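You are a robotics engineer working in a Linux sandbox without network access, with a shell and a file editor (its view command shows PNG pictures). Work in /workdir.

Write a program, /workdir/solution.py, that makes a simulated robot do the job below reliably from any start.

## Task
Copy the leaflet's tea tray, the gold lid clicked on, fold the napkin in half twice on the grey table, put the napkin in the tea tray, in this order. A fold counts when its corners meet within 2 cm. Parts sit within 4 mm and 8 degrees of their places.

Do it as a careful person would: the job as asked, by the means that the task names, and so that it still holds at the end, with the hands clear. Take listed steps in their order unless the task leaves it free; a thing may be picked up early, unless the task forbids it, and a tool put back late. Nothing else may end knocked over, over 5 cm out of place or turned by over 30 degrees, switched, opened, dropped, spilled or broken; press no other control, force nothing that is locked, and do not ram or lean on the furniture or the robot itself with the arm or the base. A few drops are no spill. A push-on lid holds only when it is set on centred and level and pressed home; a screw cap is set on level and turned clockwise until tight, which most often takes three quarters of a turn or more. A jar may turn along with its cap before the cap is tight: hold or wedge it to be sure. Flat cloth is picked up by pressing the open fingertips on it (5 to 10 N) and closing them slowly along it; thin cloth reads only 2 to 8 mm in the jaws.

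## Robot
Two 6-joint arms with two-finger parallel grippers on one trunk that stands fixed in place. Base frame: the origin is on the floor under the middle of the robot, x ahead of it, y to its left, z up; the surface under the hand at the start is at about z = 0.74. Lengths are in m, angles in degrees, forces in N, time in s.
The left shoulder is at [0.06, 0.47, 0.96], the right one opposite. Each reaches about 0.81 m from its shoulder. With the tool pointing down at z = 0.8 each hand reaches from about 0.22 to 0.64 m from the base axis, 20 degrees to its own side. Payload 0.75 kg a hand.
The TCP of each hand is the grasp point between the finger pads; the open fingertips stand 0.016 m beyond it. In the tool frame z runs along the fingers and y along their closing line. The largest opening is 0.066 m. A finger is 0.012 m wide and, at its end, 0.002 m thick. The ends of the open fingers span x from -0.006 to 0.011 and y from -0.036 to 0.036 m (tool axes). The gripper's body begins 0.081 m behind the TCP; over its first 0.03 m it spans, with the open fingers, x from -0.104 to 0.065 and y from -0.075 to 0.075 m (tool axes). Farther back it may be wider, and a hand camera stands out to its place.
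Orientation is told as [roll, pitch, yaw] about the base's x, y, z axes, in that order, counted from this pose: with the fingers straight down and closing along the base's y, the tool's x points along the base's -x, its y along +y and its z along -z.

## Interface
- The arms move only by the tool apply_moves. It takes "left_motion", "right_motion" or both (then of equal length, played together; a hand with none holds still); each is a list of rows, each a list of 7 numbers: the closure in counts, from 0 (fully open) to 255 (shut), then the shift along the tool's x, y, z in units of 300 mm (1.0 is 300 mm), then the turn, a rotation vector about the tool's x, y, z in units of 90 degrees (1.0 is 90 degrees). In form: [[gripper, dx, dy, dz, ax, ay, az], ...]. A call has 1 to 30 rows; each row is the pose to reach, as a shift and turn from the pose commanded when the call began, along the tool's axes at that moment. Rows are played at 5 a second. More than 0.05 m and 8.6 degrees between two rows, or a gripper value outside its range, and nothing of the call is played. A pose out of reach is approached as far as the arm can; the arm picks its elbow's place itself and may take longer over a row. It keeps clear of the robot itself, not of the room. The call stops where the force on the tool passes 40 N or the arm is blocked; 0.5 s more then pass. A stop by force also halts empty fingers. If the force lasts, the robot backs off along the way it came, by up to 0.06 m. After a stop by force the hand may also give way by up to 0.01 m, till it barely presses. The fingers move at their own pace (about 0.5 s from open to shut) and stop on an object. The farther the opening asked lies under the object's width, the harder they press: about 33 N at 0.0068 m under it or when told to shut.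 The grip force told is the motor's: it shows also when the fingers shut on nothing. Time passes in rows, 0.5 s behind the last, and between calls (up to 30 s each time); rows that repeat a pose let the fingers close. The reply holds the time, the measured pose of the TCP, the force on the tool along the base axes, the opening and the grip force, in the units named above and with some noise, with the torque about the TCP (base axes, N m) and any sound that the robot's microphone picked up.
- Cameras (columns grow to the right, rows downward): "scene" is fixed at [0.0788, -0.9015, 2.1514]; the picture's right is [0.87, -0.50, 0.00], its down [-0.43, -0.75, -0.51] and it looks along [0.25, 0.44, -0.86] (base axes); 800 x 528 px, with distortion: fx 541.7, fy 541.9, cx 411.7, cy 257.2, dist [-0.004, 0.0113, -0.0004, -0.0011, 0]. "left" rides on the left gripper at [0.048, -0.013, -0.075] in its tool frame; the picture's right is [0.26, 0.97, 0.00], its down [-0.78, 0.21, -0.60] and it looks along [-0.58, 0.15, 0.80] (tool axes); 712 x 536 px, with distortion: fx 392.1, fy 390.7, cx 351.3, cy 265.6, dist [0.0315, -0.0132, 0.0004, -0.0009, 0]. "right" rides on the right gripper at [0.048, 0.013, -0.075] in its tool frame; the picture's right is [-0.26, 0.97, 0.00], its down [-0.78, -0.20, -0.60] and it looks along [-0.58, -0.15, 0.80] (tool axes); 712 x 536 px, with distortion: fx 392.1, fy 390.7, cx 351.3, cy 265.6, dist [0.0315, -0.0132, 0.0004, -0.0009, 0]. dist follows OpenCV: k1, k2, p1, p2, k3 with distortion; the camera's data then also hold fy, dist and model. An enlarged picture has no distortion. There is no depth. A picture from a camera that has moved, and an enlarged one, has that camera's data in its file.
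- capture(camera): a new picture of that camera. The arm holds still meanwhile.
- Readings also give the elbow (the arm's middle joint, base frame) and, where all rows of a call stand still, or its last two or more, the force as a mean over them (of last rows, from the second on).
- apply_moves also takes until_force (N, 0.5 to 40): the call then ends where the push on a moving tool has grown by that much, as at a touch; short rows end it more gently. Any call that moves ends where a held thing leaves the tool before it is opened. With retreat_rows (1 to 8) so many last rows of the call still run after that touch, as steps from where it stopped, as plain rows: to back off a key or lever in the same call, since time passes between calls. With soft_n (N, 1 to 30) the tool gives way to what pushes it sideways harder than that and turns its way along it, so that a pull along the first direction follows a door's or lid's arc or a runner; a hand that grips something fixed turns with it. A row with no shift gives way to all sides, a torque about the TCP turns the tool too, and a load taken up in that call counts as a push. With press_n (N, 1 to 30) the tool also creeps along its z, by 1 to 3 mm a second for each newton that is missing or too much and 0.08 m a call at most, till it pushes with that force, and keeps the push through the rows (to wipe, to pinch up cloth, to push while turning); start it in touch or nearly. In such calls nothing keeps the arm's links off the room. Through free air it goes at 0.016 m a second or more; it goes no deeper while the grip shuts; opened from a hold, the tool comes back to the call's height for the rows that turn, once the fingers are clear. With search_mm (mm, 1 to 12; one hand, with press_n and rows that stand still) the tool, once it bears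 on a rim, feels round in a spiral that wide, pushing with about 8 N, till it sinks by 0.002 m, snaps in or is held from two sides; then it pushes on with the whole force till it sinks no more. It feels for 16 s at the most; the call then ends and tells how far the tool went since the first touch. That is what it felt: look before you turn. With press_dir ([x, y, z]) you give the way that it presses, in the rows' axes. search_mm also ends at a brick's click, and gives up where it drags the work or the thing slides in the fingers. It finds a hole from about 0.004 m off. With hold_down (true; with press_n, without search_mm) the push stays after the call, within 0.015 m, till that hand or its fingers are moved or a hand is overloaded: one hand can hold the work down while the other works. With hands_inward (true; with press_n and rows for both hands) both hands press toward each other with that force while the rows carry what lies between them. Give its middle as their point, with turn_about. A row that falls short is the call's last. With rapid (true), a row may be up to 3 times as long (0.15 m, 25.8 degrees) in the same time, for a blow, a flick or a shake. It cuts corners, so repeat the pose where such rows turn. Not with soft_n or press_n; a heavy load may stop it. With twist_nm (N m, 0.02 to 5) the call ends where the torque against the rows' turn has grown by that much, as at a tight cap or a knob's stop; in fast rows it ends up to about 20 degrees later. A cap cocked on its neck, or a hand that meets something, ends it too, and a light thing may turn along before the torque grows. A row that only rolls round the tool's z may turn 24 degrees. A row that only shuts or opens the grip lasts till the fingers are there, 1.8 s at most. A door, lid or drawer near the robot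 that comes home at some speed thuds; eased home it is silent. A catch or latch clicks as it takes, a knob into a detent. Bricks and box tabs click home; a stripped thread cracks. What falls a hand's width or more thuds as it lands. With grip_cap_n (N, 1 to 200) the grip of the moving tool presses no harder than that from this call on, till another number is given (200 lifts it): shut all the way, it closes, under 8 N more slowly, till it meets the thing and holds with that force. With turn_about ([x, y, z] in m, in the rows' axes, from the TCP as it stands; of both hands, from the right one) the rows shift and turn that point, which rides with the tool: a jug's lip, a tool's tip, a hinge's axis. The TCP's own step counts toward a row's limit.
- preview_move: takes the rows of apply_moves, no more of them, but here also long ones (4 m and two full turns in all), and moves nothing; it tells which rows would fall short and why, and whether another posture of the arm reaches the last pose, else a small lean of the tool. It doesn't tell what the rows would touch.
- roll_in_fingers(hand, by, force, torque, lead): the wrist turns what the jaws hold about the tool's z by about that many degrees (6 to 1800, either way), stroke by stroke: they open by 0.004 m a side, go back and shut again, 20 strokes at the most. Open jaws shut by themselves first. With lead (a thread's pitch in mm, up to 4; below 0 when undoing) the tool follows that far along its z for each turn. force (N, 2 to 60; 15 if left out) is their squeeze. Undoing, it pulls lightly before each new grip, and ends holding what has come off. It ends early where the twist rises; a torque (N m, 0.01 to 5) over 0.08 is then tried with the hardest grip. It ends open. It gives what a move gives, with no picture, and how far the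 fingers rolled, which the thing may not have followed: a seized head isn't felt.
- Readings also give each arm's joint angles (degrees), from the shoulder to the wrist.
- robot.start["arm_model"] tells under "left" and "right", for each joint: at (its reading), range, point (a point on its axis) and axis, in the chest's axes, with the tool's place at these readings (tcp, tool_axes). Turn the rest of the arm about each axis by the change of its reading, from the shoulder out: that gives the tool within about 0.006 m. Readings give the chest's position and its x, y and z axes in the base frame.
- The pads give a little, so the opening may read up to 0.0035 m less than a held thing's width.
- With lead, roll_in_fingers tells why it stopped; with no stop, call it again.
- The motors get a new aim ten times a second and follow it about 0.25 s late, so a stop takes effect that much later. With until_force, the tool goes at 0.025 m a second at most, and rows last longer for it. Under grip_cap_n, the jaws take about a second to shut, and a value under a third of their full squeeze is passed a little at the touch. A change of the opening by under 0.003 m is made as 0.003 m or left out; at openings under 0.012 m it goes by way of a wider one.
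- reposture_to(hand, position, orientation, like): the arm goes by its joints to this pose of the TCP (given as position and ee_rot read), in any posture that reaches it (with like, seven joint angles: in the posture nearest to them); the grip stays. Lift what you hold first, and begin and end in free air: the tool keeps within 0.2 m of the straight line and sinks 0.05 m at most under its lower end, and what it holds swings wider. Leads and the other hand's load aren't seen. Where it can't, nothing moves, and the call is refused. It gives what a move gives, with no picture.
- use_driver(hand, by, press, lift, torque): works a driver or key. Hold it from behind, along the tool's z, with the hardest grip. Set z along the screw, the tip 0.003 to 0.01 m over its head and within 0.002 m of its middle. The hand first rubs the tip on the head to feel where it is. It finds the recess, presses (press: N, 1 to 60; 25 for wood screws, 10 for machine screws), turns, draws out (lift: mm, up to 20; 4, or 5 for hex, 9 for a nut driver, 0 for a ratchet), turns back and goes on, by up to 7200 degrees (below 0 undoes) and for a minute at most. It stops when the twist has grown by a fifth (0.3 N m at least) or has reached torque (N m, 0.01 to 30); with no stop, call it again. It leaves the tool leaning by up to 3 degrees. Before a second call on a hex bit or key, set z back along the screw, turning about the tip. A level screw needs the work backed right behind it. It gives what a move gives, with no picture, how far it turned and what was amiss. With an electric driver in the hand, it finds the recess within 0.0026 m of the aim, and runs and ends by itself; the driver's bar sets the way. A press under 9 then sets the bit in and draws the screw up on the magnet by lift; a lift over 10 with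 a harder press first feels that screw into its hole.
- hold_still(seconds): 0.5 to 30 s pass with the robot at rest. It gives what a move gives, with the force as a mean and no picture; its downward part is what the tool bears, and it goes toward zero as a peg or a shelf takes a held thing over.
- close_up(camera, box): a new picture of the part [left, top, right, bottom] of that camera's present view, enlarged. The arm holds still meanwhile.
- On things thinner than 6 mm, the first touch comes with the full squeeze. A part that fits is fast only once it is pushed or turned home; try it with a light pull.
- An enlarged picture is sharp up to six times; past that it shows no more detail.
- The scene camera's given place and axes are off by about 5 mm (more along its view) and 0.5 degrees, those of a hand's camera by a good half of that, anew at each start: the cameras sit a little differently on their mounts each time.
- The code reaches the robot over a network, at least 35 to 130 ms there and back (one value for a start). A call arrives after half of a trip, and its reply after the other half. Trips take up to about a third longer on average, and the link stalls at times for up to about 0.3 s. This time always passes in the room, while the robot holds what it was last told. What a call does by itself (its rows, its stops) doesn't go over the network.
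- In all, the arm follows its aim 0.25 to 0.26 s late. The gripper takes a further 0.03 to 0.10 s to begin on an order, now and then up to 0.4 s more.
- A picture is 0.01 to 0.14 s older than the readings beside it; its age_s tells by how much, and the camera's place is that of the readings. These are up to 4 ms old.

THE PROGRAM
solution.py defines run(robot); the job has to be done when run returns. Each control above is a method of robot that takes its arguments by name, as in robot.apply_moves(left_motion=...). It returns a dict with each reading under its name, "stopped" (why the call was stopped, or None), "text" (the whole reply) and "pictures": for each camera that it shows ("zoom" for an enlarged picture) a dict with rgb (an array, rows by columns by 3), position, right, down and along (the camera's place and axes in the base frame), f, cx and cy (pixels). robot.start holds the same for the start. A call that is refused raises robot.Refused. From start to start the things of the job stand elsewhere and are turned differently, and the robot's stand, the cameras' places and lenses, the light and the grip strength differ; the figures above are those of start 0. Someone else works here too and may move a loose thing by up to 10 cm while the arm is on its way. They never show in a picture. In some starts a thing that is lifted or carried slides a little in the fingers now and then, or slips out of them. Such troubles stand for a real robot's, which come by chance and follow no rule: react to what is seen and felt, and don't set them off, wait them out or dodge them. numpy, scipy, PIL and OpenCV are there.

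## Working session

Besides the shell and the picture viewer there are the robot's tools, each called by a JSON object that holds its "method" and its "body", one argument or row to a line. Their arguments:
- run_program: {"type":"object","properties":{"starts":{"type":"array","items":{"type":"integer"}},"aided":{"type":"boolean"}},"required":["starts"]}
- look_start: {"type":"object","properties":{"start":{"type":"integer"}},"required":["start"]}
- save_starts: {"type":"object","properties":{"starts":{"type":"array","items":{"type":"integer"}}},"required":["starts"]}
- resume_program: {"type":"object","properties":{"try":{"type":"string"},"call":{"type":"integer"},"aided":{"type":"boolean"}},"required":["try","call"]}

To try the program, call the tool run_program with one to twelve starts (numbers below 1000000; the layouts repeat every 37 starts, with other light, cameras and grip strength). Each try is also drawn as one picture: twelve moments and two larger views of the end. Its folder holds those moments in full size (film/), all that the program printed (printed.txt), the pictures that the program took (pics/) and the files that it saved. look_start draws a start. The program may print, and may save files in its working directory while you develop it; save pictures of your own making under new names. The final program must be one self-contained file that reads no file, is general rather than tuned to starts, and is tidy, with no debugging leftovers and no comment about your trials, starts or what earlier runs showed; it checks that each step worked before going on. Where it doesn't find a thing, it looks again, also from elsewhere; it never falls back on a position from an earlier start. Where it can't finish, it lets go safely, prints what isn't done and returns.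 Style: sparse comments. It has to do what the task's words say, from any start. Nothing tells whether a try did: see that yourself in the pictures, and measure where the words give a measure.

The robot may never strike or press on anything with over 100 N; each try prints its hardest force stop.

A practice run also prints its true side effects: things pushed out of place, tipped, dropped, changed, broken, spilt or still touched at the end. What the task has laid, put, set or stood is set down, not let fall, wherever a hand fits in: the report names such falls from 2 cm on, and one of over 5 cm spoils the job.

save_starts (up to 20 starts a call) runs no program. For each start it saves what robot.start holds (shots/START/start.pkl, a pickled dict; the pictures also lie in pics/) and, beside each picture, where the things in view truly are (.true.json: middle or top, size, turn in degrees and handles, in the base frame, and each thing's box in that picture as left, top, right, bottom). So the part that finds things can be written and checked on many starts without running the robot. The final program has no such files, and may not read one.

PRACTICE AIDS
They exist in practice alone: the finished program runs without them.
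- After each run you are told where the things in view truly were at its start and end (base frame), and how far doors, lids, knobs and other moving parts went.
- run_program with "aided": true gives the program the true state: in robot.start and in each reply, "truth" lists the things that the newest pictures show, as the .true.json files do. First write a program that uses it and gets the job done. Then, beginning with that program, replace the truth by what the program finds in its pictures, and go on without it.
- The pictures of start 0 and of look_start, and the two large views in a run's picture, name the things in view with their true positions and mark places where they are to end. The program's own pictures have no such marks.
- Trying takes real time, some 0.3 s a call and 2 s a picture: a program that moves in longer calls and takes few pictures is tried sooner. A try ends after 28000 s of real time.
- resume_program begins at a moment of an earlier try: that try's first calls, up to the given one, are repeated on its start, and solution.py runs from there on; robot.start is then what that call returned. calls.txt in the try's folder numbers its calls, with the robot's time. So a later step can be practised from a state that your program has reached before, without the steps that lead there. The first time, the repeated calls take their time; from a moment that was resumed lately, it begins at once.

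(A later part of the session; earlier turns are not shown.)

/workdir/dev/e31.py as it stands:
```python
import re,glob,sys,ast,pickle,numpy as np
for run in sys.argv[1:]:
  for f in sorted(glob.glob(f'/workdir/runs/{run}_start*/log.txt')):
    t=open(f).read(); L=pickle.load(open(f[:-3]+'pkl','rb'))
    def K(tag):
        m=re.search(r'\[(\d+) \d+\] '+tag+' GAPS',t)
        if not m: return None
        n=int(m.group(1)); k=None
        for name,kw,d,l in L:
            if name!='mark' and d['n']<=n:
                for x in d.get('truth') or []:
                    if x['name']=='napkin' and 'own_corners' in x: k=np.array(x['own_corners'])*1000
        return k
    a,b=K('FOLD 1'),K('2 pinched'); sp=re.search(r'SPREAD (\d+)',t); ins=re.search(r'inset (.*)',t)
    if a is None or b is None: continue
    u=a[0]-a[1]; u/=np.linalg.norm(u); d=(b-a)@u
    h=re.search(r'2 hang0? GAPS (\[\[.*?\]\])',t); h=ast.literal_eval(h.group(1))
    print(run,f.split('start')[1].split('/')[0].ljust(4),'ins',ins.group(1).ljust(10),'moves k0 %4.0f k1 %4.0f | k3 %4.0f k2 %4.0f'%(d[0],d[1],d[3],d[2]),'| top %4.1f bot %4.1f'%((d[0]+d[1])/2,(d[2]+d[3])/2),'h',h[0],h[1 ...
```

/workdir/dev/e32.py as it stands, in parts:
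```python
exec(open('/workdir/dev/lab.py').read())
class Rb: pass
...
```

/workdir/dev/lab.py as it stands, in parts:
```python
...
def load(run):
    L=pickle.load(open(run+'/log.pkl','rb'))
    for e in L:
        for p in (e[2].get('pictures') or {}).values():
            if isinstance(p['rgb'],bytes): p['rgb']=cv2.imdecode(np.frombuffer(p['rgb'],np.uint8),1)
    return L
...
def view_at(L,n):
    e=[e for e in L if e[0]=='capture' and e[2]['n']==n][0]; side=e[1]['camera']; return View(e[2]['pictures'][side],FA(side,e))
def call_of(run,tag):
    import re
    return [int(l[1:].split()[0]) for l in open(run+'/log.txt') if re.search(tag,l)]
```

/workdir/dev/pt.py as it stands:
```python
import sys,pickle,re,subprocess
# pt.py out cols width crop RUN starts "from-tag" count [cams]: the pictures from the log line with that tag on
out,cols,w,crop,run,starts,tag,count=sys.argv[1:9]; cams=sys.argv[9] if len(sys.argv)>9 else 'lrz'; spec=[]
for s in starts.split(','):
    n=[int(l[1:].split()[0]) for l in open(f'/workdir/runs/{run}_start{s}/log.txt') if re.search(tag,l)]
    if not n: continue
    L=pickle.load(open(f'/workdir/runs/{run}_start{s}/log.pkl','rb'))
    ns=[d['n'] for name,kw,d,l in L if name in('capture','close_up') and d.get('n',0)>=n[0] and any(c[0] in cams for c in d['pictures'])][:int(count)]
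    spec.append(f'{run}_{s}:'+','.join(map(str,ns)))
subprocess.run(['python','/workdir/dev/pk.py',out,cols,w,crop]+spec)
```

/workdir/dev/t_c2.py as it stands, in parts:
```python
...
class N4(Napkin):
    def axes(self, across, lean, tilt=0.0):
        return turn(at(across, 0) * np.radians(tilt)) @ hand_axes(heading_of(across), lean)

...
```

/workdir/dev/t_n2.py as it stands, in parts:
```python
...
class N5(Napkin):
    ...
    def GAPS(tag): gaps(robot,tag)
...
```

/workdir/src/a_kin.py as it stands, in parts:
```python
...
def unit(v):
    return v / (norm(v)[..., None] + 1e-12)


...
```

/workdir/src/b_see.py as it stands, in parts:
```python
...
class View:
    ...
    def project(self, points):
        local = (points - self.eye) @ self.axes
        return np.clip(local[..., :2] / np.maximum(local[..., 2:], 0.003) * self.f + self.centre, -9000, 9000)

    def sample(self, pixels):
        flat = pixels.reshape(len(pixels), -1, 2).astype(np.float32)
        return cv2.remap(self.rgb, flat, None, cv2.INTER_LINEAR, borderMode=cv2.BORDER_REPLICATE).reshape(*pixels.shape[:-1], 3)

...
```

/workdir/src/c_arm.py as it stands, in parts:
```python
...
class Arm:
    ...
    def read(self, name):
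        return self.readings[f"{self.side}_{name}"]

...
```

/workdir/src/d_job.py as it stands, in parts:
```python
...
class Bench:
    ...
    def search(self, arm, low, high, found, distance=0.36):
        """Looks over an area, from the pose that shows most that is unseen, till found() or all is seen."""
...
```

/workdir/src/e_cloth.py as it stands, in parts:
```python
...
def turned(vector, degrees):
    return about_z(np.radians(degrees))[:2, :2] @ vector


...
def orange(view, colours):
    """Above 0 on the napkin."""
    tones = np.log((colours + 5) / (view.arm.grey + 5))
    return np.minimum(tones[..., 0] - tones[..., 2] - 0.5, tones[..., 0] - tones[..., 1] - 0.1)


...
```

```bash
cd /workdir; python dev/e31.py 043 045 046 047 | cut -c1-150; cat dev/pk.py; python dev/pt.py dev/n097.jpg 6 320 200,60,520,300 047 12,49,86,123,160,197,234,271,308,345,382,419 "2 pinched" 1 r;  python dev/pt.py dev/n098.jpg 6 320 200,60,520,300 045 12,49,86,123,160,197,234,271,308,345,382,419 "2 pinched" 1 r; python -c "
import cv2,numpy as np
cv2.imwrite('/workdir/dev/n099.jpg',np.vstack([cv2.imread('/workdir/dev/n09%d.jpg'%i) for i in (7,8)]))"
```

```text
043 12   ins 10.2 12.6  moves k0  -21 k1   21 | k3  -18 k2   22 | top  0.1 bot  2.1 h [10, -3, -4] [7, 4, -6] S 42
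043 123  ins 15.0 16.2  moves k0    7 k1   32 | k3    7 k2   31 | top 19.3 bot 18.8 h [25, 10, 0] [12, -5, 0] S 108
043 160  ins 10.2 11.4  moves k0  -16 k1   23 | k3  -16 k2   26 | top  3.5 bot  5.0 h [12, -2, -3] [-2, 1, -4] S 16
043 197  ins 9.4 11.8   moves k0  -20 k1   20 | k3  -16 k2   24 | top -0.0 bot  4.0 h [15, -16, -3] [2, 5, -6] S 30
043 234  ins 14.6 10.6  moves k0  -15 k1   27 | k3   -4 k2   17 | top  6.2 bot  6.7 h [104, 39, -27] [173, 0, -30] S 212
043 271  ins 15.8 18.2  moves k0  -17 k1   32 | k3  -11 k2   22 | top  7.5 bot  5.5 h [5, -2, 4] [-7, -1, 0] S 59
043 308  ins 9.0 8.6    moves k0  -24 k1   31 | k3  -22 k2   21 | top  3.5 bot -0.5 h [-11, -6, 11] [14, 0, -20] S 111
043 345  ins 10.6 11.8  moves k0  -16 k1   22 | k3  -13 k2   28 | top  3.0 bot  7.5 h [8, 0, -2] [0, 2, -5] S 21
043 382  ins 15.4 17.4  moves k0  -18 k1   26 | k3  -15 k2   28 | top  4.2 bot  6.6 h [1, 0, -3] [13, 4, -23] S 79
043 419  ins 15.4 13.4  moves k0  -29 k1   25 | k3  -12 k2   20 | top -2.1 bot  4.1 h [108, 10, -53] [57, 5, -28] S 133
043 49   ins 11.0 12.6  moves k0  -19 k1   23 | k3  -18 k2   23 | top  2.0 bot  2.4 h [14, 0, -4] [3, 8, -9] S 21
043 86   ins 15.4 17.4  moves k0    6 k1   30 | k3    6 k2   29 | top 17.9 bot 17.3 h [6, -1, 0] [72, -19, 0] S 112
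045 12   ins 11.0 11.8  moves k0  -17 k1   22 | k3  -15 k2   25 | top  2.5 bot  5.0 h [8, -1, -4] [0, 0, -7] S 31
045 123  ins 11.8 11.4  moves k0  -19 k1   24 | k3  -23 k2   28 | top  2.4 bot  2.3 h [152, 60, -34] [91, -22, -40] S 201
045 160  ins 11.0 12.2  moves k0  -22 k1   22 | k3  -18 k2   22 | top -0.1 bot  1.9 h [14, -1, -5] [1, -2, -12] S 24
045 197  ins 12.2 13.0  moves k0  -11 k1   27 | k3  -12 k2   25 | top  8.0 bot  6.4 h [148, 35, -32] [149, -22, -45] S 204
045 234  ins 9.4 12.6   moves k0  -18 k1   18 | k3  -18 k2   23 | top -0.0 bot  2.5 h [10, -1, -5] [8, 1, -9] S 29
045 271  ins 9.8 11.4   moves k0  -19 k1   18 | k3  -17 k2   24 | top -0.6 bot  3.7 h [11, -3, -3] [3, 0, -1] S 31
045 308  ins 10.6 13.8  moves k0  -18 k1   23 | k3  -14 k2   27 | top  2.7 bot  6.7 h [3, -1, -5] [8, 11, -7] S 19
045 345  ins 11.4 12.6  moves k0  -28 k1   18 | k3  -40 k2   21 | top -5.2 bot -9.3 h [14, -20, 15] [13, 15, -25] S 55
045 382  ins 8.6 11.0   moves k0  -31 k1   29 | k3  -18 k2   26 | top -0.8 bot  3.6 h [17, 1, -7] [7, -4, -20] S 28
045 419  ins 11.8 13.0  moves k0  -16 k1   25 | k3  -22 k2   23 | top  4.5 bot  0.4 h [94, 32, -31] [185, -28, -42] S 235
045 49   ins 13.0 13.4  moves k0  -22 k1   24 | k3  -28 k2   24 | top  0.9 bot -2.2 h [3, -9, 9] [-3, 11, -16] S 42
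045 86   ins 10.6 11.8  moves k0  -20 k1   20 | k3  -18 k2   22 | top  0.0 bot  2.0 h [12, -1, -4] [8, 0, -14] S 28
046 12   ins 9.4 11.8   moves k0  -20 k1   21 | k3  -18 k2   19 | top  0.6 bot  0.6 h [12, -2, -4] [6, 7, -2] S 19
046 123  ins 12.2 12.6  moves k0    4 k1   19 | k3    9 k2   23 | top 11.6 bot 16.0 h [9, -15, -4] [24, 19, -24] S 108
046 160  ins 11.0 10.6  moves k0  -19 k1   18 | k3  -21 k2   15 | top -0.6 bot -3.0 h [14, -2, -6] [6, 5, -1] S 33
046 197  ins 11.8 13.4  moves k0  -16 k1   18 | k3  -16 k2   20 | top  0.8 bot  1.8 h [5, -4, 1] [1, 10, -4] S 30
046 234  ins 9.0 11.8   moves k0  -19 k1   25 | k3  -22 k2   29 | top  3.0 bot  3.5 h [4, -1, -3] [9, 7, -6] S 20
046 271  ins 9.4 10.2   moves k0  -17 k1   21 | k3  -22 k2   31 | top  2.0 bot  4.7 h [7, -1, 1] [-14, 15, 5] S 25
046 308  ins 10.6 11.4  moves k0  -18 k1   21 | k3  -19 k2   21 | top  1.4 bot  1.0 h [11, -2, -4] [5, 5, -8] S 26
046 345  ins 9.8 11.4   moves k0  -18 k1   32 | k3  -20 k2   34 | top  7.2 bot  6.9 h [5, -2, -7] [9, 16, -4] S 21
046 382  ins 9.0 7.0    moves k0  -22 k1   28 | k3   -6 k2   22 | top  3.0 bot  8.0 h [143, 40, -32] [94, -44, -28] S 196
046 419  ins 11.8 12.2  moves k0  -16 k1   19 | k3  -18 k2   16 | top  1.5 bot -1.0 h [7, -1, -3] [3, 0, -6] S 27
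046 49   ins 11.0 10.2  moves k0  -15 k1   15 | k3  -20 k2   10 | top -0.1 bot -5.0 h [18, -1, -6] [6, 5, -11] S 26
046 86   ins 8.6 12.2   moves k0  -12 k1   17 | k3  -15 k2   21 | top  2.3 bot  3.1 h [9, 0, -3] [-1, 0, -4] S 20
047 12   ins 10.2 11.8  moves k0  -16 k1   24 | k3  -15 k2   20 | top  4.0 bot  2.5 h [15, -7, -7] [6, 8, -13] S None
047 123  ins 13.8 15.4  moves k0  -12 k1   23 | k3    8 k2   22 | top  5.5 bot 14.9 h [144, 38, -35] [136, -41, -33] S None
047 160  ins 10.6 10.6  moves k0  -16 k1   20 | k3  -18 k2   21 | top  2.0 bot  1.5 h [11, -2, -6] [11, 19, -10] S None
047 197  ins 7.0 10.6   moves k0  -18 k1   21 | k3  -17 k2   20 | top  1.6 bot  1.6 h [12, -4, 1] [6, 1, -2] S None
047 234  ins 11.8 12.2  moves k0  -16 k1   21 | k3  -19 k2   21 | top  2.2 bot  0.8 h [6, -8, -3] [3, 3, 1] S None
047 271  ins 8.2 9.8    moves k0  -19 k1   15 | k3  -17 k2   21 | top -1.9 bot  2.0 h [9, -1, -7] [1, 0, -5] S None
047 308  ins 11.4 11.0  moves k0  -18 k1   20 | k3  -18 k2   20 | top  1.0 bot  1.0 h [16, -1, -4] [5, 3, -3] S None
047 345  ins 9.8 11.4   moves k0  -14 k1   22 | k3  -10 k2   19 | top  3.9 bot  4.4 h [23, -9, 4] [17, 17, -15] S None
047 382  ins 11.4 12.6  moves k0  -20 k1   19 | k3  -27 k2   16 | top -0.5 bot -5.5 h [0, -27, 16] [3, 1, -14] S None
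047 419  ins 10.2 10.2  moves k0  -15 k1   21 | k3  -15 k2   20 | top  2.9 bot  2.4 h [18, -1, -4] [4, 7, 2] S None
047 49   ins 11.4 11.8  moves k0  -19 k1   23 | k3  -19 k2   22 | top  2.0 bot  1.5 h [12, -2, -5] [1, 0, -6] S None
047 86   ins 12.6 13.0  moves k0  -14 k1   24 | k3    3 k2   22 | top  4.9 bot 12.4 h [165, 86, -29] [87, -33, -29] S None
import sys,pickle,cv2,numpy as np
# pk.py out cols width crop(x0,y0,x1,y1 or -) run:lo-hi[:cam] ...
out,cols,w,crop=sys.argv[1],int(sys.argv[2]),int(sys.argv[3]),sys.argv[4]; ims=[]
for spec in sys.argv[5:]:
    p=spec.split(':'); L=pickle.load(open('/workdir/runs/%s/log.pkl'%p[0].replace('_','_start'),'rb'))
    ns=[n for r in p[1].split(',') for n in range(int(r.split('-')[0]),int(r.split('-')[-1])+1)]
    for name,kw,d,l in L:
        if d.get('n') in ns and name in('capture','close_up'):
            for c,pic in d['pictures'].items():
                if len(p)>2 and c[0] not in p[2]: continue
                im=cv2.imdecode(np.frombuffer(pic['rgb'],np.uint8),1)[:,:,::-1]
                if crop!='-' and c!='zoom': x0,y0,x1,y1=map(int,crop.split(',')); im=im[y0:y1,x0:x1]
                h=int(w*.75); s=min(w/im.shape[1],h/im.shape[0]); im=cv2.resize(im,None,fx=s,fy=s,interpolation=cv2.INTER_AREA if s<1 else cv2.INTER_CUBIC)
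                t=np.zeros((h,w,3),np.uint8); t[:min(h,im.shape[0]),:min(w,im.shape[1])]=im[:h,:w]; cv2.putText(t,'%s %d %s'%(p[0],d['n'],c[0]),(4,14),0,.45,(255,0,0),1); ims.append(t)
while len(ims)%cols: ims.append(np.zeros_like(ims[0]))
cv2.imwrite(out,np.vstack([np.hstack(ims[i:i+cols]) for i in range(0,len(ims),cols)]),[1,90]); print(len(ims))
12
12
```

View /workdir/dev/n099.jpg

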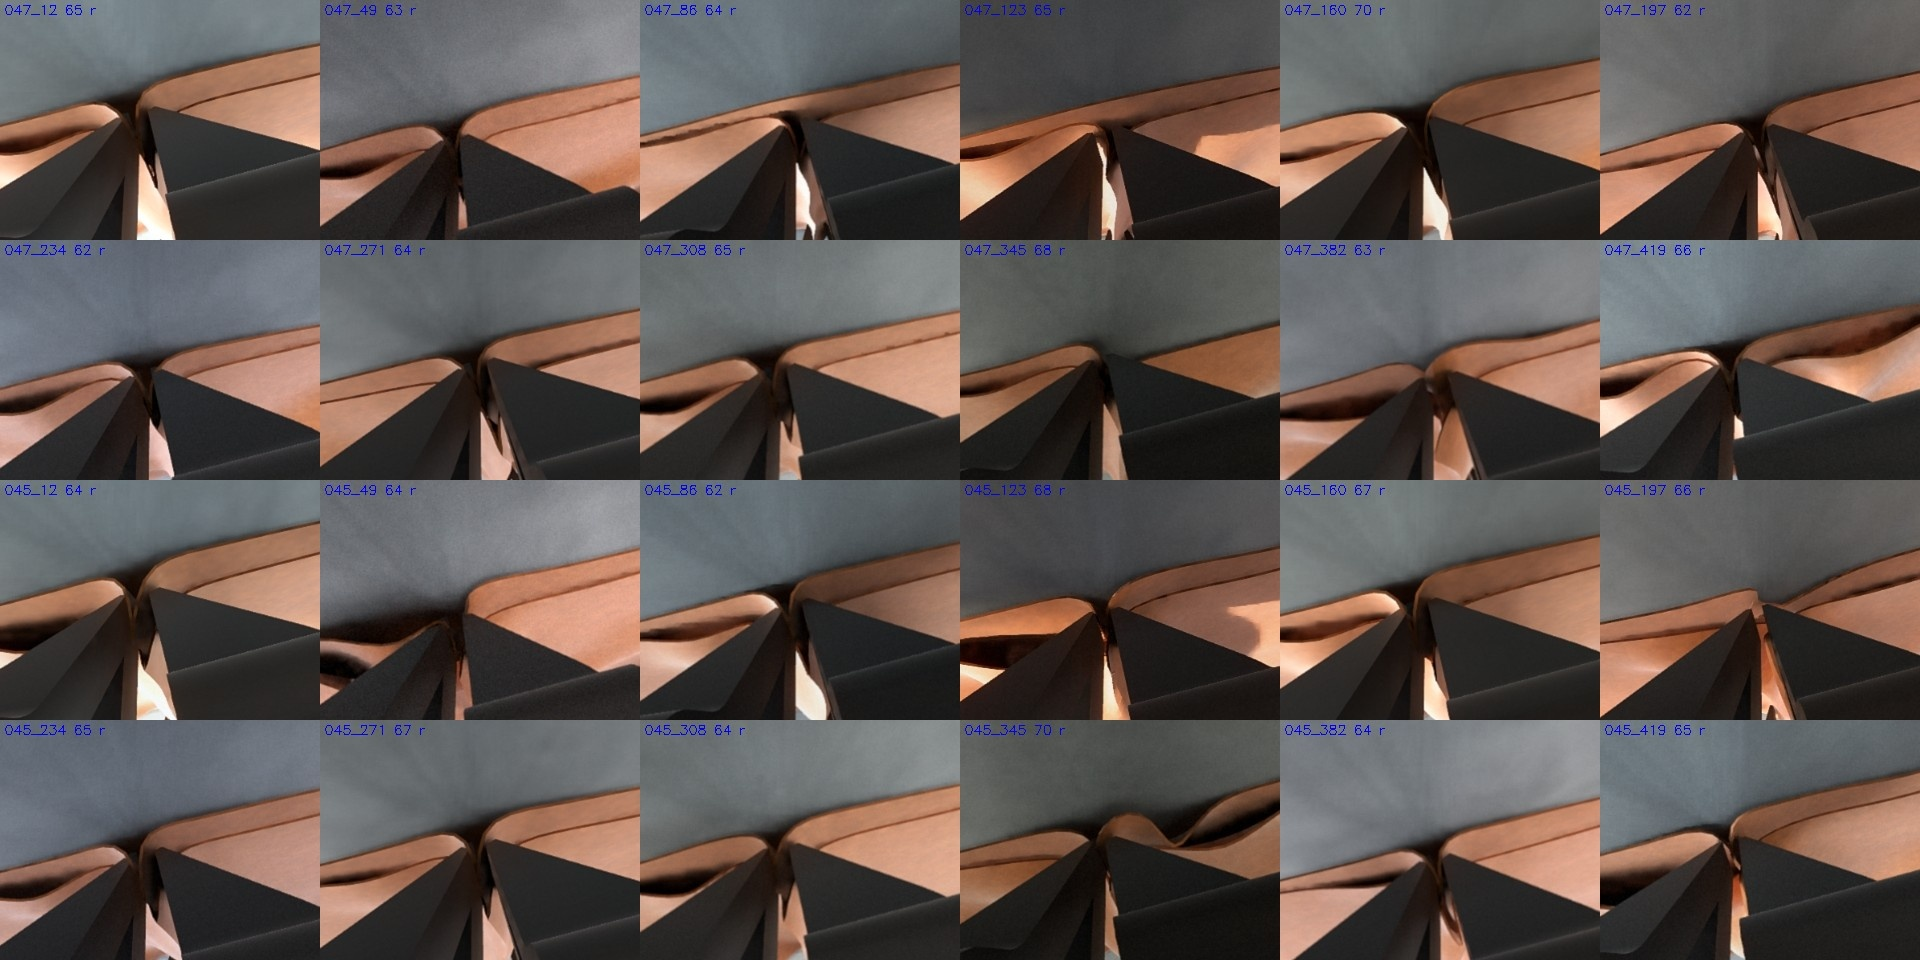

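```bash
cd /workdir; cat > dev/e33.py <<'E'
exec(open('/workdir/dev/lab.py').read())
import re
for r in sys.argv[1:]:
  for f in sorted(glob.glob(f'runs/{r}_start*')):
    L=load(f); n=call_of(f,'2 pinched')
    if not n: continue
    v=view_at(L,n[0]); place,axes=v.tool; tip=place+axes@[.0086,0,.015]; out=unit(axes[:2,0]); al=turned(out,-90)
    def edge(o):
        steps=np.arange(-.006,.02,.0004); P=tip[:2]+o*al+steps[:,None]*out; px=v.project(np.c_[P,[tip[2]]*len(P)])[None]
        c=(orange(v,v.sample(px))>0)[0]&(v.sample(px)[0,:,0]>45)
        return steps[np.flatnonzero(c)[-1]]*1000 if c.any() else -9
    e=[edge(o/1000) for o in (-16,-10,-6,-3,-1.5,0,1.5,3,6,10,16)]
    T=open(f+'/log.txt').read(); h=re.search(r'2 hang0 GAPS (\[\[.*?\], \[.*?\])',T)
    print(f[5:].replace('start',''),' '.join('%3.0f'%x for x in e),' op %.1f '%(v.opening*1000),h and h.group(1).replace(' ',''))
E
python dev/e33.py 043 045 046 047
```

```text
043_12   9  10  10  -4   0   4   7   9  10  12  11  op 4.3  [[10,-3,-4],[7,4,-6]
043_123  15  15  14  14  14  14  14  14  14  14  13  op 0.0  [[25,10,0],[12,-5,0]
043_160  10  10   8  -9  -3   3   6   8  10  10  10  op 5.0  [[12,-2,-3],[-2,1,-4]
043_197   8   9   8   3  -9  -3   2   5   8   9   9  op 2.5  [[15,-16,-3],[2,5,-6]
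043_234  12  12  12  12  12  12  12  12  12  12  11  op 5.5  [[104,39,-27],[173,0,-30]
043_271  10  11  10   6  -9  -9  -9   2   7   9   9  op 4.2  [[5,-2,4],[-7,-1,0]
043_308   8   8   7   1  -9  -4   1   3   6   7   6  op 2.2  [[-11,-6,11],[14,0,-20]
043_345  10  10  10   6  -9  -2   2   5   8  10  10  op 5.6  [[8,0,-2],[0,2,-5]
043_382  17  17  16  14  12   7   6   9  12  14  14  op 6.7  [[1,0,-3],[13,4,-23]
043_419  12  12  13  13  13  12  12   9  11  14  15  op 4.3  [[108,10,-53],[57,5,-28]
043_49  10  10   9  -4  -0   4   6   9  10  12  12  op 4.8  [[14,0,-4],[3,8,-9]
043_86  14  14  15  15  15  15  15  15  15  11   4  op 0.0  [[6,-1,0],[72,-19,0]
045_12  10  10  10   8  -4  -1   2   6   9  10  11  op 4.9  [[8,-1,-4],[0,0,-7]
045_123  13  12  12   9   5  -9   0   5   8  11  12  op 4.2  [[152,60,-34],[91,-22,-40]
045_160  10  10   9  -5   0   4   7  10  11  11  11  op 3.2  [[14,-1,-5],[1,-2,-12]
045_197  11  11  11  12  11  11  10  -9  -1   0   4  op 2.8  [[148,35,-32],[149,-22,-45]
045_234   8   8   8  -9  -0   4   7   9  10  11  10  op 4.8  [[10,-1,-5],[8,1,-9]
045_271   9   9   8   4  -9  -3   2   5   9  10   9  op 3.1  [[11,-3,-3],[3,0,-1]
045_308  11  11  10   8  -4  -0   3   6   9  10  10  op 5.0  [[3,-1,-5],[8,11,-7]
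045_345  10  10   7   2  -9   1   4   6   8   8  -9  op 2.3  [[14,-20,15],[13,15,-25]
045_382   8   8   8   3  -9  -4   2   5   9  10  10  op 2.5  [[17,1,-7],[7,-4,-20]
045_419  10  10  10   6  -1   2   7   8  11  12  12  op 4.3  [[94,32,-31],[185,-28,-42]
045_49  -9  -3  -1  -9  -9  -9  -9   1  10  13  14  op 4.4  [[3,-9,9],[-3,11,-16]
045_86  10  10   9  -9  -2   4   6   9  10  10  10  op 3.7  [[12,-1,-4],[8,0,-14]
046_12  10   9   7  -9  -2   4   6   8  10  10  10  op 4.3  [[12,-2,-4],[6,7,-2]
046_123  12  13  13  13  13  13  13  13  13  12  11  op 3.4  [[9,-15,-4],[24,19,-24]
046_160  11  10   6  -9  -1   3   6   8   9  10   9  op 5.0  [[14,-2,-6],[6,5,-1]
046_197  10  11  10   6  -9  -9   3   5   7   8   9  op 1.9  [[5,-4,1],[1,10,-4]
046_234  11  11  11  10   7   5   7   8  10  10  10  op 2.6  [[4,-1,-3],[9,7,-6]
046_271  13  11   9   6   3   3   6   8  10  11  12  op 2.8  [[7,-1,1],[-14,15,5]
046_308  10  10   8  -5   0   4   7   9  10  10  10  op 6.8  [[11,-2,-4],[5,5,-8]
046_345  11   9   7   4   3   5   7   8  10  10   9  op 2.9  [[5,-2,-7],[9,16,-4]
046_382   4   6   7   5   2  -9   4   3   1   4   4  op 6.4  [[143,40,-32],[94,-44,-28]
046_419  11  11   8  -6   0   4   7   9  11  12  12  op 4.3  [[7,-1,-3],[3,0,-6]
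046_49  11  10   5  -3   1   4   6   8   9   9   9  op 7.3  [[18,-1,-6],[6,5,-11]
046_86   8   8   8   1  -9  -1   4   7  10  11  11  op 6.8  [[9,0,-3],[-1,0,-4]
047_12   9   9   8  -9  -9   2   5   8  10  11  10  op 4.9  [[15,-7,-7],[6,8,-13]
047_123  14  14  14  14  14  14  14  14  14  14  13  op 5.0  [[144,38,-35],[136,-41,-33]
047_160  12  11   9  -9  -9  -9  -0   4   8  10  11  op 4.0  [[11,-2,-6],[11,19,-10]
047_197   8   8   7   1  -9  -9  -9   4   8   9  10  op 4.7  [[12,-4,1],[6,1,-2]
047_234  10  10   9   4  -9  -9  -9   0   4   6   5  op 2.9  [[6,-8,-3],[3,3,1]
047_271   8   8   6  -9  -9  -1   3   6   8   8   8  op 3.9  [[9,-1,-7],[1,0,-5]
047_308  10  10   9  -9  -2   2   5   7   9   9   8  op 4.0  [[16,-1,-4],[5,3,-3]
047_345   9  10  10   9   8   5  -9  -9  -9  -9  -9  op 3.4  [[23,-9,4],[17,17,-15]
047_382  11  12  11   6   4   6   8  10  12  13  11  op 6.2  [[0,-27,16],[3,1,-14]
047_419  12  11  10   6  -9  -4   0   2   6   8   8  op 3.1  [[18,-1,-4],[4,7,2]
047_49  12  12  11   7  -9  -3   2   5   9  10  11  op 2.9  [[12,-2,-5],[1,0,-6]
047_86  13  13  13  13  13  13  12  12  12  12  10  op 3.7  [[165,86,-29],[87,-33,-29]
```

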